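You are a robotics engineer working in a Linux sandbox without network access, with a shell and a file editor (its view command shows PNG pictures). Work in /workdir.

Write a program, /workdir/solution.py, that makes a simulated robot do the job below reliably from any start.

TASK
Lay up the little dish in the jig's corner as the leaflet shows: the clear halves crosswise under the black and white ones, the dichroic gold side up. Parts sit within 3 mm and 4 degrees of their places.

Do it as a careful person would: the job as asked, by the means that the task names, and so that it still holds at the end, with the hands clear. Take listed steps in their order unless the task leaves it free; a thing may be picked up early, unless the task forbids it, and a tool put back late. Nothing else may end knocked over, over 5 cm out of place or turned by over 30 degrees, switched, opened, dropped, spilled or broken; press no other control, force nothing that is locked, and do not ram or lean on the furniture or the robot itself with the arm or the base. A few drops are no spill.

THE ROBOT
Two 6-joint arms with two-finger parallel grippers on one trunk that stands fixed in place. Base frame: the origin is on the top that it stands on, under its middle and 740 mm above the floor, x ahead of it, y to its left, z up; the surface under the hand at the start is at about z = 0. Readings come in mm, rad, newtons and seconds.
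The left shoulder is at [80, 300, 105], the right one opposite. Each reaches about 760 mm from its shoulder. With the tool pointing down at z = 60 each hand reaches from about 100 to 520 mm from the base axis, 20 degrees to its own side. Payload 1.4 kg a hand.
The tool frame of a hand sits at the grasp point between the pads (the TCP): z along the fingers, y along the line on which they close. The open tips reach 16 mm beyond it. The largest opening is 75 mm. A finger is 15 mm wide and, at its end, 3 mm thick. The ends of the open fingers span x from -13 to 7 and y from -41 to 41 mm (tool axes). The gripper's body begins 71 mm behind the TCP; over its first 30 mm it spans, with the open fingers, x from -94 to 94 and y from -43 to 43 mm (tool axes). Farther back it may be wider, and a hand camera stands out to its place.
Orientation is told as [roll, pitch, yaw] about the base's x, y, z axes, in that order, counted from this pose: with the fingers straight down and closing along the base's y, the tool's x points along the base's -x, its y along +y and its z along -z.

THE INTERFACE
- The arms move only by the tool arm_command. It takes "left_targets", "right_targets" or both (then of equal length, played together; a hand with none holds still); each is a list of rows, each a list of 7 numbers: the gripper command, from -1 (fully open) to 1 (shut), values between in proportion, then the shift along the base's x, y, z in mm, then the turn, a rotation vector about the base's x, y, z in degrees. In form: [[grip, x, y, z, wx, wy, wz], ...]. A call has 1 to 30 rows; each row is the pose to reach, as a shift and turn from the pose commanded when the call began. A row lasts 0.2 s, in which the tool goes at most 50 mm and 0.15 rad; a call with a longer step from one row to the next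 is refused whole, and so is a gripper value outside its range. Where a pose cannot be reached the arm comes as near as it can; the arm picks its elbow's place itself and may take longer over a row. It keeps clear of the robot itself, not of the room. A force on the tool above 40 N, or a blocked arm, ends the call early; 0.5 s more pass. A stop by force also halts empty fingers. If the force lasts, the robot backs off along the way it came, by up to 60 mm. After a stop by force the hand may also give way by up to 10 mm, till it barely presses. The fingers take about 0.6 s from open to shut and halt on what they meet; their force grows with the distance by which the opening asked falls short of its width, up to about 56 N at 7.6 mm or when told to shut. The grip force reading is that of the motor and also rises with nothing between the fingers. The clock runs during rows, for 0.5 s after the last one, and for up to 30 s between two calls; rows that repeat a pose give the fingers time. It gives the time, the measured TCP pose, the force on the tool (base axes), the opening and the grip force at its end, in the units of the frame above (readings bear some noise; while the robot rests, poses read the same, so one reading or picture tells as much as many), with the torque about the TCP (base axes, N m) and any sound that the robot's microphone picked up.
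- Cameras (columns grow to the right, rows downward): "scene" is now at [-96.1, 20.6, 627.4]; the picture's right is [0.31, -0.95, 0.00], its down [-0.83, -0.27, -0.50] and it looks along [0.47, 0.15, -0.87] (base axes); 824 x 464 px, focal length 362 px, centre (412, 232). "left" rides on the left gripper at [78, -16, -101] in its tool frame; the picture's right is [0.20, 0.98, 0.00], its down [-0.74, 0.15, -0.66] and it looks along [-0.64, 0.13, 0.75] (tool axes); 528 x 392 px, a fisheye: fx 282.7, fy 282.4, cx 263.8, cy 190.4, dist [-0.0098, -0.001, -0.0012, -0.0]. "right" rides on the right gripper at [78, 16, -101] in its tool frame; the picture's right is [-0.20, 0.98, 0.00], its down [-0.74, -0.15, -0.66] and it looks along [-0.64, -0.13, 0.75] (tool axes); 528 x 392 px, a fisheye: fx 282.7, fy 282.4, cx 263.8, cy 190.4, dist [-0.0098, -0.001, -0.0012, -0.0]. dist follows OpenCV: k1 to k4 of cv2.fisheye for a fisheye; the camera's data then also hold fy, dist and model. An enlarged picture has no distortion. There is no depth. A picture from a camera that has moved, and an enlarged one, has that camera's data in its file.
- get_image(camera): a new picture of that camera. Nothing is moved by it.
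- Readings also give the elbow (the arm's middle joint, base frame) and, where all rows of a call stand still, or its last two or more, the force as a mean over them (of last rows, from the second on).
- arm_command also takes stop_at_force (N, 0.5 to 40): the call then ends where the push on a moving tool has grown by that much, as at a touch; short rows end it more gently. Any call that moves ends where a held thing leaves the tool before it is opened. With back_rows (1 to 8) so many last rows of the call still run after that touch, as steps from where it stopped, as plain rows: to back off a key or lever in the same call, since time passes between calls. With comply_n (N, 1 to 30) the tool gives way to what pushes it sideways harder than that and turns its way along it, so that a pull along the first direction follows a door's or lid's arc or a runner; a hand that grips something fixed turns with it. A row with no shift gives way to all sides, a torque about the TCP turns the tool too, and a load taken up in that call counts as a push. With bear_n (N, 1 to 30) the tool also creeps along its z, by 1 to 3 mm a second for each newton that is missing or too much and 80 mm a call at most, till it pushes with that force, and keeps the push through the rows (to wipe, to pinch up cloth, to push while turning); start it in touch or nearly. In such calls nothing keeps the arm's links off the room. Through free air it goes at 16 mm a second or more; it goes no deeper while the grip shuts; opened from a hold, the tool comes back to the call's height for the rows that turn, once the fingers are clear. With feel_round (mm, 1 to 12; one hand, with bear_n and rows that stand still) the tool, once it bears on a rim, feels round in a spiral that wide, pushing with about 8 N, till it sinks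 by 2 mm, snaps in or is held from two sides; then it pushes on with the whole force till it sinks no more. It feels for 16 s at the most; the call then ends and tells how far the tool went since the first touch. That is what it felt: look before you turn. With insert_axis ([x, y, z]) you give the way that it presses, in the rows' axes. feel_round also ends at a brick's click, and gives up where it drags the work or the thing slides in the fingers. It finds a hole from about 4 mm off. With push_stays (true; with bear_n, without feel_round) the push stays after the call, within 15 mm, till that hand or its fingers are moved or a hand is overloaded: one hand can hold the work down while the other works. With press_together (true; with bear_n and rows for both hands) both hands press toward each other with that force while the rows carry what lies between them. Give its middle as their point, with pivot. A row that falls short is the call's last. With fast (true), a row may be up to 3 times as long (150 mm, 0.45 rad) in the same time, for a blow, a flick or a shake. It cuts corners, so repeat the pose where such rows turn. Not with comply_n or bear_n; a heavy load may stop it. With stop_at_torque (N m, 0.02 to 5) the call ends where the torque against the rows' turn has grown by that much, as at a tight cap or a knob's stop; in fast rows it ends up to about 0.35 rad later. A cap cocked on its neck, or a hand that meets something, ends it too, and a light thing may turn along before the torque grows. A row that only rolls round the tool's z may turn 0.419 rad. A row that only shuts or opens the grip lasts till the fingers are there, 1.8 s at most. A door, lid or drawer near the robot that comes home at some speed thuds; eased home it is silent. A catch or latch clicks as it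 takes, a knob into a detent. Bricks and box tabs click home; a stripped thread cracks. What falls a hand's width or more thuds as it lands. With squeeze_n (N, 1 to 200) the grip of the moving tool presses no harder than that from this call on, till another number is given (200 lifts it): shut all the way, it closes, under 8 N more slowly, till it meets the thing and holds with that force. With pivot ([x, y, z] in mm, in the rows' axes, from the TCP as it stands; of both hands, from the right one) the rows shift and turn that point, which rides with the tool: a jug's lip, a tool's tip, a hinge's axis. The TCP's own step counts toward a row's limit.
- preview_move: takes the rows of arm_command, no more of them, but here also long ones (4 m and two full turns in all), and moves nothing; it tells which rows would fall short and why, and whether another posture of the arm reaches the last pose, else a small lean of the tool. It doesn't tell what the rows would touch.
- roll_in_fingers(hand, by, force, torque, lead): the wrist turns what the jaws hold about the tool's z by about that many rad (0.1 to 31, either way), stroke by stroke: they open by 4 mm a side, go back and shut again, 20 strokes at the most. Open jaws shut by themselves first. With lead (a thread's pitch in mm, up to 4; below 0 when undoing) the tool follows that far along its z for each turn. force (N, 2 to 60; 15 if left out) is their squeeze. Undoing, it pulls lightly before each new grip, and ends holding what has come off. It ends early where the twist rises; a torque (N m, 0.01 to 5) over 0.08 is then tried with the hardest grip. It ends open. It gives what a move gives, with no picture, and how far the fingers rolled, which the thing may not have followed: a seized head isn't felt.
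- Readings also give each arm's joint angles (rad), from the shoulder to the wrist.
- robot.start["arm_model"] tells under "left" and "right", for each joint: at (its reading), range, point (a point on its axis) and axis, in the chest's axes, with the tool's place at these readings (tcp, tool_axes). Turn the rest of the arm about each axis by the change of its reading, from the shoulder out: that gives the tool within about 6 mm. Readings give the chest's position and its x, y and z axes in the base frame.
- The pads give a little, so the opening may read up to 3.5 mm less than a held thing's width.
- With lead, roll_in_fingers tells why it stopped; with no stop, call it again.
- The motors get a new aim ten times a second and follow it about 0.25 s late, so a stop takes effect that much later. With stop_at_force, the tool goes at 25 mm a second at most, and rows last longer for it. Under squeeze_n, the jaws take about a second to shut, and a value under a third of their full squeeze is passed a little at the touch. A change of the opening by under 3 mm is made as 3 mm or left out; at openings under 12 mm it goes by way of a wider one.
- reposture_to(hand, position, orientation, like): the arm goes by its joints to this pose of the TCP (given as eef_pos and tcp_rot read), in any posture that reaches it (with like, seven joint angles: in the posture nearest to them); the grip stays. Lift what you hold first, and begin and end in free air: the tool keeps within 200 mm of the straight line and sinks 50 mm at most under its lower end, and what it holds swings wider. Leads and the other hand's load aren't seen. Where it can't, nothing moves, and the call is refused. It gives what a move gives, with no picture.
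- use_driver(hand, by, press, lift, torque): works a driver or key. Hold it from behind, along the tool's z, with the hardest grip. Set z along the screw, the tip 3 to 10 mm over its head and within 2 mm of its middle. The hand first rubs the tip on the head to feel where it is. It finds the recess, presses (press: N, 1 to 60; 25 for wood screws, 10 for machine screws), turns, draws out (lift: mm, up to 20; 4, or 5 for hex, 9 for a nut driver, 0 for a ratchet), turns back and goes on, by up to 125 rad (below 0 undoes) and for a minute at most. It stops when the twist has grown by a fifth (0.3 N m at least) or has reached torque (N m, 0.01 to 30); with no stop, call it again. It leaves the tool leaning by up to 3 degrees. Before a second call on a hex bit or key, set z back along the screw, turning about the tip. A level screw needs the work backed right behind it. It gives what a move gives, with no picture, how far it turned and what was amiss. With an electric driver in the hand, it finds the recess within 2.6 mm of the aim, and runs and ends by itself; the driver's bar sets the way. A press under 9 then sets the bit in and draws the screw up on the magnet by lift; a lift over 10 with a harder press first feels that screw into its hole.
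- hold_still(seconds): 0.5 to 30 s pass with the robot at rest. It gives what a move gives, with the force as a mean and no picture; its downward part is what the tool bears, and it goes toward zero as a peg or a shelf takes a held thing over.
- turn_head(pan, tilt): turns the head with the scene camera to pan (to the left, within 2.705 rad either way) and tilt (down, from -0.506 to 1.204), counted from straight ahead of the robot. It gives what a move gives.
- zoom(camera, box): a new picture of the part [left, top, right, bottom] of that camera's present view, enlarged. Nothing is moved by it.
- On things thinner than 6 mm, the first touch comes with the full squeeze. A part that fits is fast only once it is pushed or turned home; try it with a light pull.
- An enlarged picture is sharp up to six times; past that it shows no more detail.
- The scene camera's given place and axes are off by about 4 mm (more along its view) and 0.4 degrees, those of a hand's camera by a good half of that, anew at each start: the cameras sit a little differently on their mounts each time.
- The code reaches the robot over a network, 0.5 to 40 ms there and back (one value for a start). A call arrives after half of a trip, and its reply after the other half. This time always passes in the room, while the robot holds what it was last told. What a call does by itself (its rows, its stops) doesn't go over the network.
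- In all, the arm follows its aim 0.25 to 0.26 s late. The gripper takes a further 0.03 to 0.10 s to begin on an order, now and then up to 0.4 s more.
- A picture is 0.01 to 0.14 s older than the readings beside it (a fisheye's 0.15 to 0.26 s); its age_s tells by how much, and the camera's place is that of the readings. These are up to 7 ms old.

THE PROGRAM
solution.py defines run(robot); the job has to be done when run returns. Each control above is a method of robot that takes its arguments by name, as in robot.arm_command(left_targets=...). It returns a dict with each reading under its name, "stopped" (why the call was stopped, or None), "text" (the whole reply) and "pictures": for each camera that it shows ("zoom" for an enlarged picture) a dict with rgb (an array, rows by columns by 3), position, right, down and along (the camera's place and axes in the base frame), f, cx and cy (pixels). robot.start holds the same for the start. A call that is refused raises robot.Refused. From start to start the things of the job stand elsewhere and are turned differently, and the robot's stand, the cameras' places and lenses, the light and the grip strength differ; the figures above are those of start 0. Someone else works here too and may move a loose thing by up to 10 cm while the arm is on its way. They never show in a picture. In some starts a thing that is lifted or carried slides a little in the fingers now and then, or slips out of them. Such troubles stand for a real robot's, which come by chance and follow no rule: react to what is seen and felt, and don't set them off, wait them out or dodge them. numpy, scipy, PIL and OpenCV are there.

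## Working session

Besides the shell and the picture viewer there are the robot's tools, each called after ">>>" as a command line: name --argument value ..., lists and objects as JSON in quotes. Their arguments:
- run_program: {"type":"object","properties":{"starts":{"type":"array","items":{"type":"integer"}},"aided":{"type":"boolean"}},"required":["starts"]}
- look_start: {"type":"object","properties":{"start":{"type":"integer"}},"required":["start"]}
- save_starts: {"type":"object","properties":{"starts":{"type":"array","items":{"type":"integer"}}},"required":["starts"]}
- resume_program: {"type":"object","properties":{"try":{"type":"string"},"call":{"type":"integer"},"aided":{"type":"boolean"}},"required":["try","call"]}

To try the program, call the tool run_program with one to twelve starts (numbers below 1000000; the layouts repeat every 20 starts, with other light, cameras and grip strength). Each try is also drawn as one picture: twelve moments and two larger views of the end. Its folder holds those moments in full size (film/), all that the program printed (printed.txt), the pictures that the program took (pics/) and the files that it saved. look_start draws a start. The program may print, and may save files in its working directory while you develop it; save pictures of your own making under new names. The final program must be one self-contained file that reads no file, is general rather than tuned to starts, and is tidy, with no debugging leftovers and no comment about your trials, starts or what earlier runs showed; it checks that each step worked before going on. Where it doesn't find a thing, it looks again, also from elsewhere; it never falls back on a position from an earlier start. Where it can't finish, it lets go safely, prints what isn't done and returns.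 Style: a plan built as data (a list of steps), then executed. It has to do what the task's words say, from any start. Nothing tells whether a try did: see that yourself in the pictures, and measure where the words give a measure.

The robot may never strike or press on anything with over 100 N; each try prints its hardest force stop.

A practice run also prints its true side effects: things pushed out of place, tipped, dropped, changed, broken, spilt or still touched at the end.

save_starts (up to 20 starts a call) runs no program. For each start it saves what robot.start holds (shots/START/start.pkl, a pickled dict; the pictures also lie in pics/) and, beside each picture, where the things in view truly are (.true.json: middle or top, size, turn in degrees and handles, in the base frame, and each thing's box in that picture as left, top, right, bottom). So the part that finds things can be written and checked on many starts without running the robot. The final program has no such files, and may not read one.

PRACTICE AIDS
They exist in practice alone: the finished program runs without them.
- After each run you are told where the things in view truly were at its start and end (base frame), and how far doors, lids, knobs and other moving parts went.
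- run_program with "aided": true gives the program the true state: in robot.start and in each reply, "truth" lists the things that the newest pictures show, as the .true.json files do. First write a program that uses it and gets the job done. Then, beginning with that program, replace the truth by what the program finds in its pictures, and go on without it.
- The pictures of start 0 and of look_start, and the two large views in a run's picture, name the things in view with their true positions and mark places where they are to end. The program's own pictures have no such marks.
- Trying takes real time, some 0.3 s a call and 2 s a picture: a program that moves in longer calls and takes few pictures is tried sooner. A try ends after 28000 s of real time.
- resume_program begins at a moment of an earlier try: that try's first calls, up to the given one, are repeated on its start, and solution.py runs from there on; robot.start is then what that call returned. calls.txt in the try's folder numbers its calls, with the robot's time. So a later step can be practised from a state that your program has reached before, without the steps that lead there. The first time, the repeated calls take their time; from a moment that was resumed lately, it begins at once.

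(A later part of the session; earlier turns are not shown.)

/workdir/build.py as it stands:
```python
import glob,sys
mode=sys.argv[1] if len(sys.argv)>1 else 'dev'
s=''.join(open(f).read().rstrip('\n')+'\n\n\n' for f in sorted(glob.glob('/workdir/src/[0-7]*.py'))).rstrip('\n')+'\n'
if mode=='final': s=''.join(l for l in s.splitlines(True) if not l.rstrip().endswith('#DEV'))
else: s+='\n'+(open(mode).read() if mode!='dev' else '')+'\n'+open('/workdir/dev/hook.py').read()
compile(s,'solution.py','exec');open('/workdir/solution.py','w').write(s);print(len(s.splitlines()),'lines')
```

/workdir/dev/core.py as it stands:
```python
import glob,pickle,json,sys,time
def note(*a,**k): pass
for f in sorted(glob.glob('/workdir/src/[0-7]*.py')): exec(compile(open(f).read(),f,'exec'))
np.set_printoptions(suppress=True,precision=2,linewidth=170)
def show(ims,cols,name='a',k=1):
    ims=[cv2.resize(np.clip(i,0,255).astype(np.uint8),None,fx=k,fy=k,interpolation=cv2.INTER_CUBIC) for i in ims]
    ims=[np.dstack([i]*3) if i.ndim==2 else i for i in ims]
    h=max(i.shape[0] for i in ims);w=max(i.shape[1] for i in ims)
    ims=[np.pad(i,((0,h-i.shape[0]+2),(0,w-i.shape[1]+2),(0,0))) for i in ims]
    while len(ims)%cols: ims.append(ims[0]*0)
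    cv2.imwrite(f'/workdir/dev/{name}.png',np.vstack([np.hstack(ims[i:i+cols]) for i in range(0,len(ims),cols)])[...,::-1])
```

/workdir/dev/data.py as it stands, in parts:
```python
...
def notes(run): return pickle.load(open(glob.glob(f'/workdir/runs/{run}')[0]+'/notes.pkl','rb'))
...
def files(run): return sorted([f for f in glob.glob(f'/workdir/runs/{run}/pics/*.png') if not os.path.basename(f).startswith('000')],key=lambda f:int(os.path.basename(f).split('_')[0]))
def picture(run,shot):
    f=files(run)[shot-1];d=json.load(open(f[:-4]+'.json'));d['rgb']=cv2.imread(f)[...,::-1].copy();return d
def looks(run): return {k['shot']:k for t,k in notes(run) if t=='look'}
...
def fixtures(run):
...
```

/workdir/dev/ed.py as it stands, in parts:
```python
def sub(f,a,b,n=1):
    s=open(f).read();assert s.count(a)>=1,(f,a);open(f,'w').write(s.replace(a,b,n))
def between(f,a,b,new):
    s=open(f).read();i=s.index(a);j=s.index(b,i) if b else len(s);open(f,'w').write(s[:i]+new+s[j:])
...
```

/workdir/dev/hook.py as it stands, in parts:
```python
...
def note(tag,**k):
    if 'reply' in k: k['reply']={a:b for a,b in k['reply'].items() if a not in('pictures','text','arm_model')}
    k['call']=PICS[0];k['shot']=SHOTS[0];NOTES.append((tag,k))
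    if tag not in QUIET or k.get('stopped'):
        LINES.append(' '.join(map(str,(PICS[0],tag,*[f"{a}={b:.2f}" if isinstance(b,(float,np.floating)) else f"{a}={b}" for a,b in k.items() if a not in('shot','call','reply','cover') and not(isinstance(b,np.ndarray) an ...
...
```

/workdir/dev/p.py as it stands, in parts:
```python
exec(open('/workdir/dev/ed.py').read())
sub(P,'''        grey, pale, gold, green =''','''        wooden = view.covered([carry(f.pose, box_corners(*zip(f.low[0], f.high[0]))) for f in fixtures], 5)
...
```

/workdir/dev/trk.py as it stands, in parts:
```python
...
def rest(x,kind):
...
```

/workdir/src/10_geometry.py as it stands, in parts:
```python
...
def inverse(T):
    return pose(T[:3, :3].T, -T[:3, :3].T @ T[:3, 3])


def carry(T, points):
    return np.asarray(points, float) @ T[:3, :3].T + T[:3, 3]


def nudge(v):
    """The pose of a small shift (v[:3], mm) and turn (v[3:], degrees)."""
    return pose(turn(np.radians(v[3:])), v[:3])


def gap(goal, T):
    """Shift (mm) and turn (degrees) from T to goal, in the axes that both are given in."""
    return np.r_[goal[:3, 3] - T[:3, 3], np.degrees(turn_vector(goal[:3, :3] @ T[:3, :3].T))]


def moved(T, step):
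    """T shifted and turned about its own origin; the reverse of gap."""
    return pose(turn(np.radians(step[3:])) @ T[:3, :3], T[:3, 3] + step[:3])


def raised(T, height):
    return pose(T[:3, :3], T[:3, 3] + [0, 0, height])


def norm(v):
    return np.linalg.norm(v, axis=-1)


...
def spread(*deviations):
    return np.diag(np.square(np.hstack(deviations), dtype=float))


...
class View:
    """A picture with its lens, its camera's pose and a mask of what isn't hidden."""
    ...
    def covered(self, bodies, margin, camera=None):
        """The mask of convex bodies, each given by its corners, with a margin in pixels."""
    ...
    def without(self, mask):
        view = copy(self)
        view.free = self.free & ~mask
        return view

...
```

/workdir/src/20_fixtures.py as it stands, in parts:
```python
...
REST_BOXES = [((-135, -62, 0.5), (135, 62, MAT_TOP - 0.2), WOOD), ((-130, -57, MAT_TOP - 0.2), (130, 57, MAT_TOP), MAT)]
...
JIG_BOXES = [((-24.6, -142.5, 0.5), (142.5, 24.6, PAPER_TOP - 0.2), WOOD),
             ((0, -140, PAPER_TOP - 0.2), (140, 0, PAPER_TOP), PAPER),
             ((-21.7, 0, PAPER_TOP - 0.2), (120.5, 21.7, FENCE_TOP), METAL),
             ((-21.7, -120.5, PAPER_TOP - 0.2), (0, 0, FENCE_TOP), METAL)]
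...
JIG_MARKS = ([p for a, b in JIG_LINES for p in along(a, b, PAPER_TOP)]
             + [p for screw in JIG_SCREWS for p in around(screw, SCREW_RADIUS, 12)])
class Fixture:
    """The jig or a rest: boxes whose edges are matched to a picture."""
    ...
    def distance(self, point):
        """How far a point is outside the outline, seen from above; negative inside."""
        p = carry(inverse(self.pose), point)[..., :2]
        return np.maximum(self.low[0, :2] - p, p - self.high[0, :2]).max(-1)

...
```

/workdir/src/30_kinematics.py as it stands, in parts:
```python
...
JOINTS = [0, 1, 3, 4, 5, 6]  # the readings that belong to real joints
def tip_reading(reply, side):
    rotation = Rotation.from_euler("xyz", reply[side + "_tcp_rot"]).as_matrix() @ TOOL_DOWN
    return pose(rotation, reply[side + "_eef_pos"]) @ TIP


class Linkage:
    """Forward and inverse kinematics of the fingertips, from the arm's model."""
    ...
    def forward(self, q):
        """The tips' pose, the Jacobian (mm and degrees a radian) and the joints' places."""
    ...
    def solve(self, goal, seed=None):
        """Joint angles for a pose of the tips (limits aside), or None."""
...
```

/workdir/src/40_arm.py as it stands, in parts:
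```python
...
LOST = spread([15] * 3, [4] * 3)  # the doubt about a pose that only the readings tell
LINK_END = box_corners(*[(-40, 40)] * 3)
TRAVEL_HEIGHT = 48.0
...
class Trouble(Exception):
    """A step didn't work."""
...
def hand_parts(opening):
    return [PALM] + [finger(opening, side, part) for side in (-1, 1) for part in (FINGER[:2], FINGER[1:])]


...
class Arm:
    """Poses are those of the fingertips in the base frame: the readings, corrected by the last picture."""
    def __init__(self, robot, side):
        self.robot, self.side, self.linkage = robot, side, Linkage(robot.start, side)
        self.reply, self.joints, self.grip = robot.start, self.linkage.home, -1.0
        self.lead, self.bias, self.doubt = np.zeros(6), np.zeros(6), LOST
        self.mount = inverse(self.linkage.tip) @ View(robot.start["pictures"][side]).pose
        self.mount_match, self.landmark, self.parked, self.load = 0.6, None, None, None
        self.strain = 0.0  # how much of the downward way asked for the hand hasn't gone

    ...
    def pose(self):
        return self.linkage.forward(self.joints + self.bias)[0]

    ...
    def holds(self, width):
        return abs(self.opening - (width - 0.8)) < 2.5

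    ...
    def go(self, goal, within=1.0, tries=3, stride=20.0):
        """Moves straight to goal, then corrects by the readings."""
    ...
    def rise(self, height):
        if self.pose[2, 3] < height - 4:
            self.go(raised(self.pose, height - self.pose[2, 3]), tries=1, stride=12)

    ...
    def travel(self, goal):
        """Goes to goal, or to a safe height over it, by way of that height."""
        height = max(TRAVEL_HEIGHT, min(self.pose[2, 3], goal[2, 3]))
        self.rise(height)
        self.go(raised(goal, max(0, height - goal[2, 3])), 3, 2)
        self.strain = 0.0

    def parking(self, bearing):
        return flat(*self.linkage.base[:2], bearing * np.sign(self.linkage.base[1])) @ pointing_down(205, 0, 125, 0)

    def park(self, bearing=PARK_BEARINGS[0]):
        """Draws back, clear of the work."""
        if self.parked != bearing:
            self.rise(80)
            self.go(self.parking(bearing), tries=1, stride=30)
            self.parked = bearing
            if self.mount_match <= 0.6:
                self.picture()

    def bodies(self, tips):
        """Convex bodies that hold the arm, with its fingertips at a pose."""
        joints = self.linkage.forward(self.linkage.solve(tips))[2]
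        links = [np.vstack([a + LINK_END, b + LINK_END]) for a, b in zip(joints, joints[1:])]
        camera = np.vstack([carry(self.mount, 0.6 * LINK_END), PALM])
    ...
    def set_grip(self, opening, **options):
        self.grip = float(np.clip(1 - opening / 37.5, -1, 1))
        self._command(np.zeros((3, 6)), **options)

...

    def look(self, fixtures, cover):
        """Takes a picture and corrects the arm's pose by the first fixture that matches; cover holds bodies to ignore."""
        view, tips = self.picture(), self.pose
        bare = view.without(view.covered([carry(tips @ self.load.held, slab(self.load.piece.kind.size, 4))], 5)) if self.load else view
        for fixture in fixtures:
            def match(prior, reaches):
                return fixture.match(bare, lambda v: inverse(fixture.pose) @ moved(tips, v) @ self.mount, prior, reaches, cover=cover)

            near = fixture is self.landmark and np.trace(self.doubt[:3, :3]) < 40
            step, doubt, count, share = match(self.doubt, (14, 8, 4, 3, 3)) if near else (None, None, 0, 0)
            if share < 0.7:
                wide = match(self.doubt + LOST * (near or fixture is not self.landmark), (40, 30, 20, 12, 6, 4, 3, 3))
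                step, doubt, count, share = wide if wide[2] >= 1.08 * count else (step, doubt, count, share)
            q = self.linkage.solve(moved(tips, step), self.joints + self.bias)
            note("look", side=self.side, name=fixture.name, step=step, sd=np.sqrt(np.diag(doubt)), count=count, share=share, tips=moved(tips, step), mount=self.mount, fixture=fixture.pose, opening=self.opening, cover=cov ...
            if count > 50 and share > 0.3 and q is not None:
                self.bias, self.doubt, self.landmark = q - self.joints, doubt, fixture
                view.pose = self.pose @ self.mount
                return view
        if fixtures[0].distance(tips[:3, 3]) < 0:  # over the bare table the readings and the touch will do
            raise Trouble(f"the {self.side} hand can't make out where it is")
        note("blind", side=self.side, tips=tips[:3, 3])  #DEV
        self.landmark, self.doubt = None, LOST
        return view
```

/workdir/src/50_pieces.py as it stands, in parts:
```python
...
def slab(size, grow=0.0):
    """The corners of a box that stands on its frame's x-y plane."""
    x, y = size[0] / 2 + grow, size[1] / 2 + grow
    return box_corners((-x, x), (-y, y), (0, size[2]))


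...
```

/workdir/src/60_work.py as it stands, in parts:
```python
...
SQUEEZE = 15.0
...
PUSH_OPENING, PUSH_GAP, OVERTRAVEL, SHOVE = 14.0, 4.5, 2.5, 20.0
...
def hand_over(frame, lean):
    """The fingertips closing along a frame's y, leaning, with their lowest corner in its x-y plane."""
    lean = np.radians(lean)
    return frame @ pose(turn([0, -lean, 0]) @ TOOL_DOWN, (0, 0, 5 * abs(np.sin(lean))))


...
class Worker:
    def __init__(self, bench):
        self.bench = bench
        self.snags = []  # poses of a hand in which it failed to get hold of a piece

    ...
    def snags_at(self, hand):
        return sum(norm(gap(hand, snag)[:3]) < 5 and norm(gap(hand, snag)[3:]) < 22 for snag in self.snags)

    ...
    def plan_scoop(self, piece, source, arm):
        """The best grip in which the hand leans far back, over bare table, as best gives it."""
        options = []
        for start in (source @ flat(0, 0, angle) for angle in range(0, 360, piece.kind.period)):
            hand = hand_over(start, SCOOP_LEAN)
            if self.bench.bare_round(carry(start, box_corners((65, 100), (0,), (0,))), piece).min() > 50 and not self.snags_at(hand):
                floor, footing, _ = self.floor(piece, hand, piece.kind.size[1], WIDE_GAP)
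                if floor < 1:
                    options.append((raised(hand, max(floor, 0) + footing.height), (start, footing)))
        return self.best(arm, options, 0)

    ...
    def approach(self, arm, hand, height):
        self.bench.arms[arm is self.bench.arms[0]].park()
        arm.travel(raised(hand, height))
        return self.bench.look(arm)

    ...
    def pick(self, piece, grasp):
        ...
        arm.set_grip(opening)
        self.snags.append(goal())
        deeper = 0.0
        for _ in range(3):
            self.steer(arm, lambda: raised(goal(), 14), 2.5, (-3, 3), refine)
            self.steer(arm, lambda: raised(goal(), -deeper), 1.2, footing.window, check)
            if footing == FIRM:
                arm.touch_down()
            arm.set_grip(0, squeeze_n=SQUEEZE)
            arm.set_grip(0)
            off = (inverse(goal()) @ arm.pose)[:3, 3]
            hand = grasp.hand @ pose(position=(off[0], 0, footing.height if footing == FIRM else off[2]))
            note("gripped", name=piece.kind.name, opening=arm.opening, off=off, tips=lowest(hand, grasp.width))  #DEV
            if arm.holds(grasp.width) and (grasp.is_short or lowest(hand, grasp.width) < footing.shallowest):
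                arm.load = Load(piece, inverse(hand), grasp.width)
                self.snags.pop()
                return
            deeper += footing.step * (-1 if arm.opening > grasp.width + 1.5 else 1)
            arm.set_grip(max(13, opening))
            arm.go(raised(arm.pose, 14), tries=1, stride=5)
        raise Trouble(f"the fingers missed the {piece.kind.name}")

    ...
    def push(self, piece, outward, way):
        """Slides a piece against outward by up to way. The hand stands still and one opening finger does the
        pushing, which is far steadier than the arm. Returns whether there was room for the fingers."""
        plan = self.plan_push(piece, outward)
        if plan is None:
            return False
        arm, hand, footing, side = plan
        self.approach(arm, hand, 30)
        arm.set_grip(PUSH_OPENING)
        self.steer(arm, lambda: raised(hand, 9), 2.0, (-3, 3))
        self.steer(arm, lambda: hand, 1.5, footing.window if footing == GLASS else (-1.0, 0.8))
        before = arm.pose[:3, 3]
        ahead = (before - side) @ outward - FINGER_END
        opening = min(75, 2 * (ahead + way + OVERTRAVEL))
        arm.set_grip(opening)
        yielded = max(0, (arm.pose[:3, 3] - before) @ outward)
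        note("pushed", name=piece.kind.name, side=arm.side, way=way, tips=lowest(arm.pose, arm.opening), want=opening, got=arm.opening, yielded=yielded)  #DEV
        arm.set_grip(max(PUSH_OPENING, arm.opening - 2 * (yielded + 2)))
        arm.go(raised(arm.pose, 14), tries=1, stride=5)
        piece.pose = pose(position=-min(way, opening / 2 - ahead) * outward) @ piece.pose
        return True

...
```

View /workdir/dev/a.png

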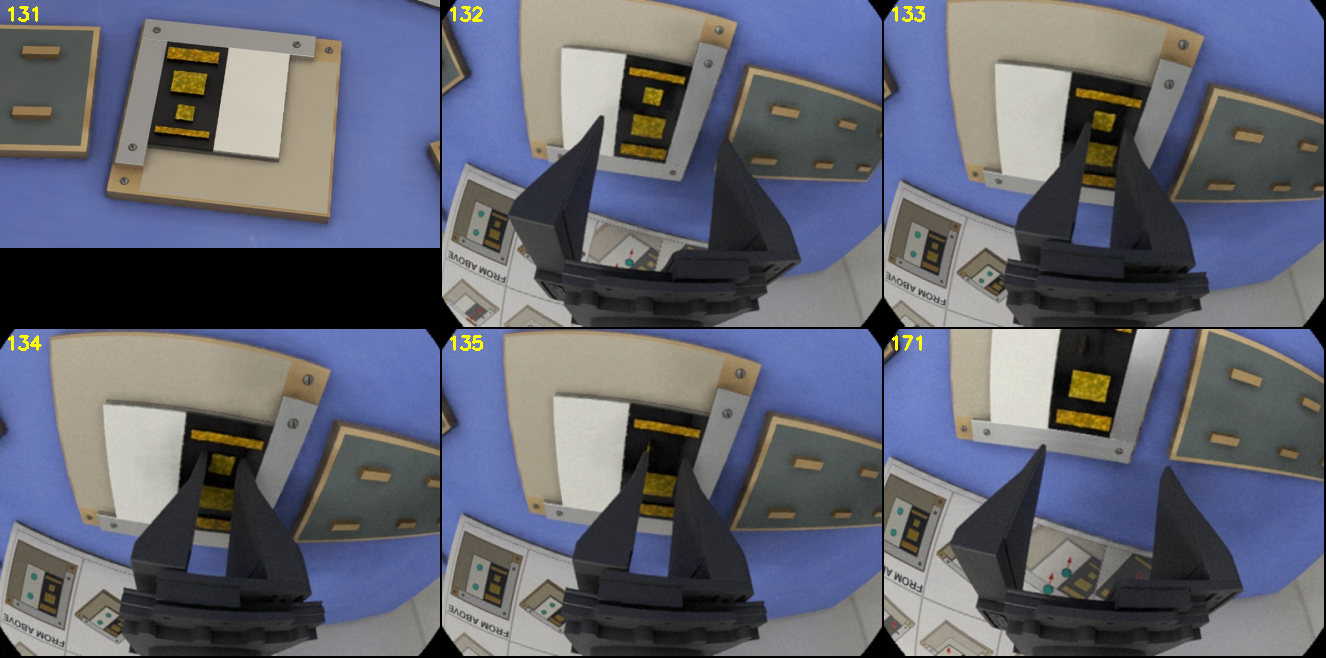

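```bash
cd /workdir && ls runs | cut -d_ -f1 | uniq -c | tr '\n' ' '; cat > dev/t61.py <<'E'
exec(open('/workdir/dev/data.py').read())
for run in sorted(os.path.basename(p) for b in sys.argv[1:] for p in glob.glob(f'/workdir/runs/{b}_*')):
    try: N=notes(run)
    except Exception: continue
    g=None
    for t,k in N:
        if t=='grasp': g=k
        if t=='gripped' and g and g.get('foot')==1.3:
            d=norm(np.array(g['to'])-g['at'])
            print(run,k['call'],k['name'],'way %.1f'%d,'open',k['opening'],'tips %.1f'%k['tips'],k['off'].round(1))
        if t=='move' and k['stopped']: print('   ',run,k['call'],'STOP',k['stopped'][:90])
E
python3 dev/t61.py 017 018 019 022 023 024 026
```

```text
      1 002       1 003       1 004       1 005       2 006       1 007       1 008       1 009       6 010       6 011       4 012       4 013       1 014       6 015       4 016       4 017      12 018      12 019       1 020       2 021       3 022       8 023      12 024      12 026     017_start47 457 STOP stopped in row 2 (right hand): the held thing left the tool; the commanded pose is now the
    017_start47 550 STOP stopped in row 3 (right hand): the held thing left the tool; the commanded pose is now the
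017_start47 672 pebble way 3.1 open 14.4 tips 0.9 [0.7 0.9 0.5]
    018_start104 31 STOP stopped in row 16 (left hand): the held thing left the tool; the commanded pose is now the
    018_start104 113 STOP stopped in row 14 (left hand): the held thing left the tool; the commanded pose is now the
    018_start108 370 STOP stopped in row 2 (right hand): the held thing left the tool; the commanded pose is now the
    018_start108 427 STOP stopped in row 2 (right hand): the held thing left the tool; the commanded pose is now the
    018_start109 141 STOP stopped in row 3 (left hand): the held thing left the tool; the commanded pose is now the 
018_start109 452 square way 2.8 open 13.1 tips 0.8 [0.  0.1 0.5]
    018_start110 233 STOP stopped in row 3 (left hand): the held thing left the tool; the commanded pose is now the 
    018_start110 255 STOP stopped in row 3 (left hand): the held thing left the tool; the commanded pose is now the 
018_start110 494 pebble way 3.1 open 14.4 tips 0.9 [ 0.1 -0.8  0.5]
    018_start113 243 STOP stopped in row 2 (right hand): the held thing left the tool; the commanded pose is now the
018_start113 400 square way 5.2 open 13.2 tips -0.0 [-1.   0.6  1.4]
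    018_start114 87 STOP stopped in row 16 (left hand): the held thing left the tool; the commanded pose is now the
    018_start114 225 STOP stopped in row 10 (right hand): the held thing left the tool; the commanded pose is now th
    019_start114 97 STOP stopped in row 17 (left hand): the held thing left the tool; the commanded pose is now the
    019_start122 375 STOP stopped in row 25 (right hand): the held thing left the tool; the commanded pose is now th
    019_start138 33 STOP stopped in row 9 (left hand): the held thing left the tool; the commanded pose is now the 
    019_start140 145 STOP stopped in row 7 (left hand): the held thing left the tool; the commanded pose is now the 
    019_start29 105 STOP stopped in row 8 (left hand): the held thing left the tool; the commanded pose is now the 
    019_start34 215 STOP stopped in row 4 (right hand): the held thing left the tool; the commanded pose is now the
    022_start140 84 STOP stopped in row 4 (left hand): the held thing left the tool; the commanded pose is now the 
023_start160 589 pebble way 2.5 open 14.4 tips 1.5 [-0.6  0.9 -0.2]
    023_start174 93 STOP stopped in row 13 (left hand): the held thing left the tool; the commanded pose is now the
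    024_start163 317 STOP stopped in row 3 (left hand): the held thing left the tool; the commanded pose is now the 
    024_start174 156 STOP stopped in row 10 (left hand): the held thing left the tool; the commanded pose is now the
024_start204 501 pebble way 2.5 open 14.4 tips 2.2 [-1.1 -0.5 -0.8]
    024_start208 45 STOP stopped in row 5 (left hand): the held thing left the tool; the commanded pose is now the 
    024_start209 211 STOP stopped in row 6 (right hand): the held thing left the tool; the commanded pose is now the
    024_start210 322 STOP stopped in row 17 (left hand): the held thing left the tool; the commanded pose is now the
    024_start210 363 STOP stopped in row 6 (left hand): the held thing left the tool; the commanded pose is now the 
024_start210 1016 white half way 12.9 open 0.0 tips 2.7 [-0.6  2.3 -0.5]
024_start210 1037 white half way 12.9 open 0.0 tips 2.7 [ 1.4  1.3 -0.4]
024_start210 1166 slim bar way 1.2 open 5.0 tips 0.9 [ 0.9 -0.1  0.4]
    026_start233 100 STOP stopped in row 3 (right hand): the held thing left the tool; the commanded pose is now the
    026_start236 147 STOP stopped in row 12 (right hand): the held thing left the tool; the commanded pose is now th
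    026_start236 327 STOP stopped in row 17 (right hand): the held thing left the tool; the commanded pose is now th
    026_start241 36 STOP stopped in row 4 (left hand): the held thing left the tool; the commanded pose is now the 
    026_start241 407 STOP stopped in row 1 (left hand): the force on the tool passed its limit at 40 N (the readings
026_start241 408 square way 2.6 open 0.0 tips 2.3 [ 1.1 -0.6 -1. ]
    026_start243 99 STOP stopped in row 21 (left hand): the held thing left the tool; the commanded pose is now the
    026_start243 212 STOP stopped in row 3 (left hand): the held thing left the tool; the commanded pose is now the 
    026_start252 40 STOP stopped in row 12 (left hand): the held thing left the tool; the commanded pose is now the
```

```bash
cd /workdir && cat dev/hook.py | head -60; ls shots | head -30 | tr '\n' ' '; ls runs/026_start210/pics | head -5
```

```text
import pickle, time, traceback
NOTES=[];LINES=[];PICS=[0];QUIET={'stock','move','look','truth','hidden'};SHOTS=[0]
np.set_printoptions(suppress=True,precision=1,linewidth=200)
def note(tag,**k):
    if 'reply' in k: k['reply']={a:b for a,b in k['reply'].items() if a not in('pictures','text','arm_model')}
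    k['call']=PICS[0];k['shot']=SHOTS[0];NOTES.append((tag,k))
    if tag not in QUIET or k.get('stopped'):
        LINES.append(' '.join(map(str,(PICS[0],tag,*[f"{a}={b:.2f}" if isinstance(b,(float,np.floating)) else f"{a}={b}" for a,b in k.items() if a not in('shot','call','reply','cover') and not(isinstance(b,np.ndarray) and b.ndim>1)]))))
class Counting:
    def __init__(s,r): s.r=r;s.start=r.start;s.Refused=r.Refused;s.truth=[]
    def __getattr__(s,n):
        f=getattr(s.r,n)
        def g(**k):
            if PICS[0]>1100: raise RuntimeError('call cap')
            out=f(**k);PICS[0]+=1;SHOTS[0]+=n in('get_image','zoom')
            if out.get('truth'): s.truth=out['truth'];NOTES.append(('truth',dict(call=PICS[0],shot=SHOTS[0],things=out['truth'])))
            return out
        return g
_run=run
def run(robot):
    try: _run(Counting(robot))
    except Exception: print(traceback.format_exc()[-500:])
    pickle.dump(NOTES,open('notes.pkl','wb'))
    open('notes.txt','w').write('\n'.join(LINES)+'\n')
0 1 10 11 12 13 14 15 16 17 18 19 2 3 4 5 6 7 8 9 000_left.json
000_left.png
000_right.json
000_right.png
000_scene.json
```

```bash
cd /workdir && cat > dev/t62.py <<'E'
"""collects (reading pose, joints, seen pose) for every good look"""
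exec(open('/workdir/dev/data.py').read())
out={}
for run in sorted(os.path.basename(p) for b in ('018','019','022','023','024','026') for p in glob.glob(f'/workdir/runs/{b}_*')):
    try: N=notes(run)
    except Exception: continue
    st=int(run.split('start')[1]);start=pickle.load(open(f'/workdir/shots/{st%20}/start.pkl','rb'))
    L={s:Linkage(start,s) for s in('left','right')};rep={};rows=[]
    for t,k in N:
        if t=='move': rep=k['reply']
        if t=='look' and k['count']>50 and k['share']>.3 and rep:
            s=k['side'];T=tip_reading(rep,s);q=L[s].solve(T,np.array(rep[s+'_joint angles'])[JOINTS])
            if q is not None: rows.append(dict(side=s,call=k['call'],shot=k['shot'],q=q,read=T,seen=k['tips'],sd=k['sd'],share=k['share'],count=k['count'],step=k['step'],name=k['name'],fx=k['fixture'][:2,3]))
    out[run]=(st,rows)
pickle.dump(out,open('/workdir/dev/looks.pkl','wb'))
A=[(r,x) for r,(st,rows) in out.items() for x in rows]
print(len(out),len(A))
big=np.array([norm(x['step'][:3]) for r,x in A]);print('steps >10,15,20,25,30',[(big>v).sum() for v in(10,15,20,25,30)])
sh=np.array([x['share'] for r,x in A]);print('share pct',np.percentile(sh,[1,2,5,10,25,50,75]))
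raw=np.array([gap(x['seen'],x['read']) for r,x in A]);print('raw rms',np.sqrt((raw**2).mean(0)),np.percentile(norm(raw[:,:3]),[50,90,99,100]))
for r,x in A:
    if x['share']<.45 and r!='026_start210': print(r,x['shot'],x['name'],x['count'],round(x['share'],2),x['step'].round(0))
E
python3 dev/t62.py | cut -c1-120 | head -70
```

```text
59 7351
steps >10,15,20,25,30 [np.int64(857), np.int64(425), np.int64(225), np.int64(50), np.int64(11)]
share pct [0.46 0.48 0.57 0.65 0.75 0.83 0.89]
raw rms [6.46 9.6  3.54 1.92 2.44 1.78] [10.1  17.91 29.04 36.4 ]
018_start114 148 jig 51 0.44 [ 1. -2.  1. -1. -0.  0.]
023_start160 53 jig 91 0.38 [ -6.   1. -14.   0.   1.   0.]
023_start166 26 jig 125 0.45 [ 1. -0. -0.  0. -0. -0.]
023_start166 43 jig 92 0.44 [ 0. -1. -0. -0.  0. -0.]
023_start166 90 jig 87 0.44 [-0. -1. -0. -0. -0. -0.]
023_start166 112 jig 88 0.43 [ 0. -1. -0. -0.  0. -0.]
023_start166 113 jig 88 0.45 [-1. -1.  0. -0.  0. -0.]
023_start166 178 jig 91 0.44 [ 0.  0. -0. -0.  0. -0.]
023_start166 192 jig 109 0.45 [-1. -1.  1.  0.  0. -0.]
023_start166 197 jig 116 0.44 [-0. -1.  0.  0. -0. -0.]
023_start166 199 jig 115 0.44 [ 0.  0. -0. -0.  0.  0.]
023_start166 236 jig 138 0.45 [ 2.  2. -7. -1.  0. -0.]
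023_start166 237 jig 105 0.41 [ 0. -1. -0.  0.  0.  0.]
023_start166 280 jig 133 0.43 [ 2. -5. -5. -1. -0.  0.]
023_start166 281 jig 92 0.34 [ 1. -1.  0. -0. -0.  0.]
023_start166 282 jig 97 0.38 [-1.  1.  0. -0. -0.  1.]
023_start177 625 jig 125 0.45 [ 3. 20. -2.  1. -1. -0.]
023_start177 810 jig 123 0.45 [ 5. 21. -1.  0. -1.  0.]
023_start177 847 jig 120 0.43 [ 4. 20. -2.  1. -1. -0.]
023_start177 884 jig 124 0.45 [ 3. 18. -2.  1. -1. -0.]
023_start177 1032 jig 119 0.44 [ 3. 19. -2.  1. -1. -0.]
023_start177 1328 jig 122 0.44 [ 4. 20. -2.  1. -1.  0.]
023_start177 1883 jig 122 0.45 [ 4. 20. -2.  1. -1. -0.]
023_start177 1994 jig 126 0.44 [ 4. 19. -3.  1. -1.  0.]
023_start177 2031 jig 123 0.44 [ 4. 19. -2.  1. -1. -0.]
023_start177 2068 jig 120 0.43 [ 4. 20. -2.  1. -1.  0.]
023_start177 2179 jig 124 0.45 [ 4. 20. -2.  1. -1.  0.]
023_start177 2401 jig 125 0.45 [ 4. 19. -2.  1. -1. -0.]
023_start177 2438 jig 123 0.44 [ 3. 19. -1.  1. -1. -0.]
023_start177 2623 jig 123 0.44 [ 4. 19. -2.  1. -1.  0.]
023_start177 2734 jig 123 0.45 [ 4. 19. -2.  1. -1. -0.]
023_start177 2808 jig 123 0.44 [ 4. 19. -2.  1. -1. -0.]
```

```bash
cd /workdir && cat > dev/t63.py <<'E'
exec(open('/workdir/dev/data.py').read())
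D=pickle.load(open('/workdir/dev/looks.pkl','rb'));D.pop('026_start210')
LL={}
def link(st,s):
    if (st%20,s) not in LL: LL[st%20,s]=Linkage(pickle.load(open(f'/workdir/shots/{st%20}/start.pkl','rb')),s)
    return LL[st%20,s]
seqs=[]
for r,(st,rows) in D.items():
    for s in('left','right'):
        R=[x for x in rows if x['side']==s and x['call']<700];L=link(st,s)
        for i,x in enumerate(R):
            x['J']=L.forward(x['q'])[1];x['y']=gap(x['seen'],x['read']);x['L']=L
            x['first']=i==0 or norm(x['q']-R[i-1]['q'])>.5
        seqs.append(R)
def report(name,E):
    E=np.array(E);n=norm(E[:,:3]);print('%-28s'%name,len(E),'rms',np.sqrt((E**2).mean(0)).round(1),'pct',np.percentile(n,[50,90,99,100]).round(1),'z99',np.percentile(abs(E[:,2]),[99,100]).round(1))
F=[(R,i) for R in seqs for i,x in enumerate(R) if x['first']]
report('now',[R[i]['step'] for R,i in F]);report('zero',[R[i]['y'] for R,i in F])
report('last cartesian',[R[i]['y']-(R[i-1]['y'] if i else 0) for R,i in F])
def near(R,i):
    if not i: return 0
    j=min(range(i),key=lambda j:norm(R[j]['q']-R[i]['q'])+.002*(i-j));return R[i]['J']@np.linalg.solve(R[j]['J'],R[j]['y'])
report('nearest joint',[R[i]['y']-near(R,i) for R,i in F])
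def feats(x,kind):
    R=x['read'][:3,:3];H=[x['J']]
    if 'b' in kind: H.append(np.eye(6)[:,:3])
    if 't' in kind: H.append(np.kron(np.eye(2),R))
    return np.hstack(H)
def kalman(kind,pj,pb,pt,pr,noise):
    E=[]
    for R in seqs:
        P=np.diag(np.square([np.radians(v) for v in pj]+([pb]*3 if 'b' in kind else [])+([pt]*3+[pr]*3 if 't' in kind else [])));I=np.linalg.inv(P);b=np.zeros(len(P))
        for x in R:
            H=feats(x,kind)
            if x['first']: E.append(x['y']-H@np.linalg.solve(I,b))
            W=np.diag(1/(np.square(noise)+x['sd']**2));I=I+H.T@W@H;b=b+H.T@W@x['y']
    return E
for kind in('','b','t','bt'):
    for noise in ([3]*3+[1]*3,[6]*3+[2]*3):
        report(kind+str(noise[::3]),kalman(kind,[1,1,1,2,2,2],6,3,1,noise))
E
python3 dev/t63.py
```

```text
now                          1675 rms [6.3 6.9 5.3 0.9 1.  0.6] pct [ 8.  17.1 27.1 35. ] z99 [18.5 28.6]
zero                         1675 rms [5.7 9.  3.4 1.8 2.3 2. ] pct [ 8.8 16.7 27.9 35.8] z99 [10.8 16.3]
last cartesian               1675 rms [4.9 7.5 3.1 1.8 1.4 0.6] pct [ 6.9 15.3 22.2 27.3] z99 [ 9.8 16.2]
nearest joint                1675 rms [3.1 4.5 2.8 0.7 0.9 0.6] pct [ 2.8 10.  20.2 30.3] z99 [11.  14.3]
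[3, 1]                       1675 rms [4.5 5.4 2.8 0.8 1.1 0.6] pct [ 4.8 12.2 20.4 30.6] z99 [ 9.7 13.5]
[6, 2]                       1675 rms [4.6 5.3 2.5 0.8 1.2 0.7] pct [ 4.9 12.1 20.1 30.2] z99 [ 8.8 13. ]
b[3, 1]                      1675 rms [2.  3.  2.  0.7 1.  0.6] pct [ 2.1  5.9 14.9 30.3] z99 [6.6 9.4]
b[6, 2]                      1675 rms [2.2 3.1 2.  0.8 1.  0.7] pct [ 2.3  6.3 15.1 28.6] z99 [6.6 9.4]
t[3, 1]                      1675 rms [4.6 5.6 2.5 0.9 1.1 0.6] pct [ 4.8 12.6 21.1 31.1] z99 [ 9.  12.9]
t[6, 2]                      1675 rms [4.6 5.5 2.4 0.9 1.1 0.6] pct [ 4.8 12.2 20.7 30.9] z99 [ 8.5 12.7]
bt[3, 1]                     1675 rms [2.1 3.1 1.9 0.8 1.  0.6] pct [ 2.   6.3 15.1 28.8] z99 [6.4 9.4]
bt[6, 2]                     1675 rms [2.2 3.2 1.9 0.8 1.  0.6] pct [ 2.2  6.5 15.1 26.7] z99 [6.4 9.4]
```

```bash
cd /workdir && cp -r src src_bak_026 && cat >> dev/t63.py <<'E'
for pj in([.5,.5,.5,1,1,1],[1,1,1,3,3,3],[2,2,2,2,2,2],[.5,1,1,3,3,3]):
    for pb in(5,9): report(f'{pj}{pb}',kalman('b',pj,pb,3,1,[3]*3+[1]*3))
E
python3 dev/t63.py | tail -8; cat dev/ed.py
```

```text
[0.5, 0.5, 0.5, 1, 1, 1]5    1675 rms [2.  3.  2.  0.7 1.  0.7] pct [ 2.2  5.9 15.1 29.7] z99 [6.6 9.4]
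[0.5, 0.5, 0.5, 1, 1, 1]9    1675 rms [2.  2.9 2.  0.7 1.  0.7] pct [ 2.1  5.8 14.9 30.2] z99 [6.5 9.4]
[1, 1, 1, 3, 3, 3]5          1675 rms [2.1 3.  2.  0.7 1.  0.6] pct [ 2.2  6.  15.1 30. ] z99 [6.7 9.4]
[1, 1, 1, 3, 3, 3]9          1675 rms [2.  2.9 2.  0.7 0.9 0.6] pct [ 2.1  5.8 14.9 30.6] z99 [6.5 9.4]
[2, 2, 2, 2, 2, 2]5          1675 rms [2.2 3.1 2.1 0.7 1.  0.6] pct [ 2.2  6.4 15.2 30.1] z99 [7.1 9.7]
[2, 2, 2, 2, 2, 2]9          1675 rms [2.1 3.  2.  0.7 0.9 0.6] pct [ 2.1  6.  14.9 30.8] z99 [6.8 9.4]
[0.5, 1, 1, 3, 3, 3]5        1675 rms [2.  3.  2.  0.7 1.  0.6] pct [ 2.2  5.9 14.9 30. ] z99 [6.7 9.4]
[0.5, 1, 1, 3, 3, 3]9        1675 rms [2.  2.9 2.  0.7 0.9 0.6] pct [ 2.1  5.8 14.9 30.6] z99 [6.5 9.4]
def sub(f,a,b,n=1):
    s=open(f).read();assert s.count(a)>=1,(f,a);open(f,'w').write(s.replace(a,b,n))
def between(f,a,b,new):
    s=open(f).read();i=s.index(a);j=s.index(b,i) if b else len(s);open(f,'w').write(s[:i]+new+s[j:])
G,F,S,K,A,P,B,W,J=['/workdir/src/'+n+'.py' for n in '10_geometry 20_fixtures 25_survey 30_kinematics 40_arm 50_pieces 55_bench 60_work 70_job'.split()]
```

```bash
cd /workdir && cat > /tmp/e.py <<'E'
exec(open('/workdir/dev/ed.py').read())
sub(A,'''LINK_END = box''','''ERRORS = spread(np.radians([1, 1, 1, 2, 2, 2]), [8] * 3)  # the doubt about the joints' zeros and the place of the arm's foot
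NEAR_REACHES, WIDE_REACHES = (14, 8, 4, 3, 3), (40, 30, 20, 12, 6, 4, 3, 3)  # in pixels, for each round of a match
LINK_END = box''')
sub(A,'''        self.mount = inverse(''','''        self.knowledge, self.evidence = np.linalg.inv(ERRORS), np.zeros(len(ERRORS))  # normal equations for those errors
        self.mount = inverse(''')
sub(A,'''        self.rise(height)
        self.go(raised(goal, max(0, height - goal[2, 3])), 3, 2)
        self.strain = 0.0
''','''        self.rise(height)
        goal = raised(goal, max(0, height - goal[2, 3]))
        self._expect(goal)
        self.go(goal, 3, 2)
        self.strain = 0.0

    def _learn(self):
        """Notes how far the pose just seen is from the readings."""
        read, J, _ = self.linkage.forward(self.joints)
        effects = np.hstack([J, np.eye(6, 3)])
        weighed = effects.T @ np.linalg.inv(self.doubt + spread([3] * 3, [1] * 3))
        self.knowledge, self.evidence = self.knowledge + weighed @ effects, self.evidence + weighed @ gap(self.pose, read)

    def _expect(self, goal):
        """Takes on the correction that all looks so far make likely at goal."""
        errors, q = np.linalg.solve(self.knowledge, self.evidence), self.linkage.solve(goal)
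        if q is not None:
            shift = np.linalg.lstsq(self.linkage.forward(q)[1], np.r_[errors[6:], 0, 0, 0], rcond=1e-3)[0]
            self.bias, self.doubt = errors[:6] + shift, self.doubt + LOST / 16
''')
between(A,'    def look(self, fixtures, cover):',None,'''    def _register(self, view, fixture, cover):
        """The step from the supposed pose to the one from which a fixture looks as it does; the rest as Fixture.match gives it."""
        tips, known = self.pose, fixture is self.landmark
        near = known and np.trace(self.doubt[:3, :3]) < 40
        # Each try is made only if the share of matching edges is still under its first entry.
        tries = [(1.0, np.zeros(6), self.doubt, NEAR_REACHES)] * int(near)
        tries += [(0.7, np.zeros(6), self.doubt + LOST * (near or not known), WIDE_REACHES)]
        tries += [(0.55, np.r_[fixture.pose[:3, :3] @ shift, 0, 0, 0], LOST, WIDE_REACHES)
                  for shift in ((28, 0, 0), (-28, 0, 0), (0, 28, 0), (0, -28, 0))]
        best = np.zeros(6), self.doubt, 0, 0.0
        for enough, start, prior, reaches in tries:
            if best[3] < enough:
                step, *rest = fixture.match(view, lambda v: inverse(fixture.pose) @ moved(tips, start + v) @ self.mount, prior, reaches, cover=cover)
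                if rest[1] > (1.25 if start.any() else 1.08) * best[2]:
                    best = start + step, *rest
        return best

    def look(self, fixtures, cover):
        """Takes a picture and corrects the arm's pose by the first fixture that matches; cover holds bodies to ignore."""
        view, tips = self.picture(), self.pose
        bare = view.without(view.covered([carry(tips @ self.load.held, slab(self.load.piece.kind.size, 4))], 5)) if self.load else view
        for fixture in fixtures:
            step, doubt, count, share = self._register(bare, fixture, cover)
            q = self.linkage.solve(moved(tips, step), self.joints + self.bias)
            note("look", side=self.side, name=fixture.name, step=step, sd=np.sqrt(np.diag(doubt)), count=count, share=share, tips=moved(tips, step), mount=self.mount, fixture=fixture.pose, opening=self.opening, cover=cover + ([carry(moved(tips, step) @ self.load.held, slab(self.load.piece.kind.size, 4))] if self.load else []))  #DEV
            if count > 50 and share > 0.3 and q is not None:
                self.bias, self.doubt, self.landmark = q - self.joints, doubt, fixture
                self._learn()
                view.pose = self.pose @ self.mount
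                return view
        if fixtures[0].distance(tips[:3, 3]) < 0:  # over the bare table the readings and the touch will do
            raise Trouble(f"the {self.side} hand can't make out where it is")
        note("blind", side=self.side, tips=tips[:3, 3])  #DEV
        self.landmark, self.doubt = None, LOST
        return view

''')
sub(W,'''            arm.set_grip(0, squeeze_n=SQUEEZE)
            arm.set_grip(0)
''','''            arm.set_grip(grasp.width - 4.5, squeeze_n=SQUEEZE)  # no further: fingers that miss could tip the piece up
            arm.set_grip(0 if arm.opening > grasp.width - 3.3 else grasp.width - 4.5)
''')
sub(W,'''                if floor < 1:
                    options.append((hand_over(frame @ nudge([0, 0, max(floor, -3) + height, roll, 0, 0]) @ T, lean), footing))
''','''                hand = hand_over(frame @ nudge([0, 0, max(floor, -3) + height, roll, 0, 0]) @ T, lean)
                if floor < 1 and not self.snags_at(hand):
                    options.append((hand, footing))
''')
sub(W,'''        self.approach(arm, hand, 30)
        arm.set_grip(PUSH_OPENING)
''','''        self.snags.append(hand)
        self.approach(arm, hand, 30)
        arm.set_grip(PUSH_OPENING)
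''')
sub(W,'''        before = arm.pose[:3, 3]
''','''        self.snags.pop()
        before = arm.pose[:3, 3]
''')
sub(W,"# poses of a hand in which it failed to get hold of a piece","# poses of a hand in which it failed to get at a piece")
E
python3 /tmp/e.py; cat > dev/t64.py <<'E'
"""multi-start on the low-share looks"""
exec(open('/workdir/dev/data.py').read())
D=pickle.load(open('/workdir/dev/looks.pkl','rb'));rng=np.random.default_rng(0)
class Fake: pass
todo=[(r,x['shot']) for r,(st,rows) in D.items() for x in rows if x['share']<.55 and x['call']<600 and os.path.isdir(f'/workdir/runs/{r}/pics') and len(files(r))>=x['shot']]
print(len(todo));todo=[t for t in todo if t[0]=='026_start210'][:12]+[todo[i] for i in rng.permutation(len(todo))[:60]]
t0=time.time()
for run,shot in todo:
    k=[k for t,k in notes(run) if t=='look' and k['shot']==shot and k['count']>50][0]
    v=View(picture(run,shot));v.pose=k['tips']@k['mount'];v=v.without(v.covered([carry(k['tips'],p) for p in hand_parts(k['opening'])],4))
    fx=Fixture('jig',JIG_BOXES,k['fixture'],JIG_MARKS) if k['name']=='jig' else Fixture('rest',REST_BOXES,k['fixture'])
    a=Fake();a.pose=k['tips'];a.mount=k['mount'];a.landmark=fx;a.doubt=spread([1.5]*3,[.4]*3)
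    step,_,n,sh=Arm._register(a,v,fx,k['cover'])
    if norm(step[:3])>2 or run=='026_start210': print(run,shot,k['name'],k['count'],round(k['share'],2),'->',step.round(1),n,round(sh,2))
print((time.time()-t0)/len(todo))
E
python3 dev/t64.py
```

```text
212
026_start210 32 jig 136 0.55 -> [-0.8  0.2 -1.7 -0.   0.2  0. ] 130 0.55
026_start210 64 jig 100 0.43 -> [ -0.1 -36.2   0.5  -0.3   0.1  -0.2] 121 0.7
026_start210 65 jig 102 0.48 -> [  3.2 -36.5   3.   -0.    3.5   0. ] 145 0.84
026_start210 66 jig 97 0.46 -> [  3.2 -35.9   3.6  -0.1   3.5   0.1] 146 0.82
026_start210 67 jig 92 0.44 -> [  2.8 -37.1   3.8  -0.1   3.5  -0.1] 142 0.87
026_start210 69 jig 72 0.4 -> [  2.7 -42.7  14.6   0.    5.5   0.1] 128 0.75
026_start210 70 jig 58 0.39 -> [  2.7 -42.1  12.4  -0.5   5.5  -0.1] 124 0.75
026_start210 71 jig 64 0.43 -> [  2.6 -41.4  12.1  -0.3   5.3   0.1] 122 0.75
026_start210 78 jig 98 0.48 -> [  4.  -41.7  11.1  -0.1   4.6   0.2] 124 0.74
026_start210 85 jig 70 0.42 -> [  4.4 -40.1  11.3  -0.2   4.9   0.2] 123 0.71
026_start210 92 jig 72 0.43 -> [  4.3 -41.2  11.2  -0.1   4.9   0.2] 125 0.73
026_start210 99 jig 70 0.42 -> [  4.2 -41.3  11.   -0.1   4.8   0.2] 123 0.71
026_start210 32 jig 136 0.55 -> [-0.8  0.2 -1.7 -0.   0.2  0. ] 130 0.55
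023_start160 53 jig 91 0.38 -> [-1.4 30.1 -2.3 -0.  -1.7 -0. ] 146 0.73
026_start210 65 jig 102 0.48 -> [  3.2 -36.5   3.   -0.    3.5   0. ] 145 0.84
0.298230293724272
```

```bash
cd /workdir && cat > /tmp/e.py <<'E'
exec(open('/workdir/dev/ed.py').read())
sub(W,'''            arm.set_grip(grasp.width - 4.5, squeeze_n=SQUEEZE)  # no further: fingers that miss could tip the piece up
            arm.set_grip(0 if arm.opening > grasp.width - 3.3 else grasp.width - 4.5)
''','''            arm.set_grip(grasp.width - 6, squeeze_n=SQUEEZE)  # no further: fingers that miss could tip the piece up
            arm.set_grip(0 if arm.holds(grasp.width) else grasp.width - 6)
''')
sub(A,'''                step, *rest = fixture.match(view, lambda v: inverse(fixture.pose) @ moved(tips, start + v) @ self.mount, prior, reaches, cover=cover)
                if rest[1] > (1.25 if start.any() else 1.08) * best[2]:
                    best = start + step, *rest
''','''                step, doubt, count, share = fixture.match(view, lambda v: inverse(fixture.pose) @ moved(tips, start + v) @ self.mount,
                                                          prior, reaches, cover=cover)
                if count * share > 1.2 * best[2] * best[3]:
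                    best = start + step, doubt, count, share
''')
sub(A,"tries += [(0.55,","tries += [(0.6,")
E
python3 /tmp/e.py; sed -i 's/<\.55 and/<.6 and/; s/\[:12\]/[:3]/; s/\[:60\]/[:150]/' dev/t64.py; python3 dev/t64.py; python3 build.py
```

```text
361
026_start210 32 jig 136 0.55 -> [-0.8  0.2 -1.7 -0.   0.2  0. ] 130 0.55
026_start210 39 jig 220 0.6 -> [-0.  0.  0. -0.  0. -0.] 216 0.59
026_start210 64 jig 100 0.43 -> [ -0.1 -36.2   0.5  -0.3   0.1  -0.2] 121 0.7
026_start210 78 jig 98 0.48 -> [  4.  -41.7  11.1  -0.1   4.6   0.2] 124 0.74
026_start210 85 jig 70 0.42 -> [  4.4 -40.1  11.3  -0.2   4.9   0.2] 123 0.71
026_start210 71 jig 64 0.43 -> [  2.6 -41.4  12.1  -0.3   5.3   0.1] 122 0.75
023_start166 112 jig 88 0.43 -> [ 0.6 -1.4  2.   1.3  0.6 -0.4] 99 0.47
018_start114 149 jig 58 0.48 -> [13.7 -1.9 12.8 -0.1  0.8  0.1] 66 0.53
026_start210 66 jig 97 0.46 -> [  3.2 -35.9   3.6  -0.1   3.5   0.1] 146 0.82
026_start210 99 jig 70 0.42 -> [  4.2 -41.3  11.   -0.1   4.8   0.2] 123 0.71
026_start210 92 jig 72 0.43 -> [  4.3 -41.2  11.2  -0.1   4.9   0.2] 125 0.73
018_start114 150 jig 59 0.49 -> [14.2 -2.  13.  -0.   0.9  0.2] 67 0.54
018_start114 121 rest 72 0.56 -> [ 1.   0.4  1.7  0.3  0.2 -0.2] 86 0.65
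023_start166 57 jig 99 0.48 -> [ 0.6 -1.7  2.9  1.7  0.6 -0.4] 111 0.52
0.3425476878297095
1943 lines
```

```bash
cd /workdir && cat > /tmp/e.py <<'E'
exec(open('/workdir/dev/ed.py').read())
sub(A,"if count * share > 1.2 * best[2] * best[3]:","if count * share > (1.5 if start.any() else 1.2) * best[2] * best[3]:")
E
python3 /tmp/e.py; python3 build.py
```

```text
1943 lines
```

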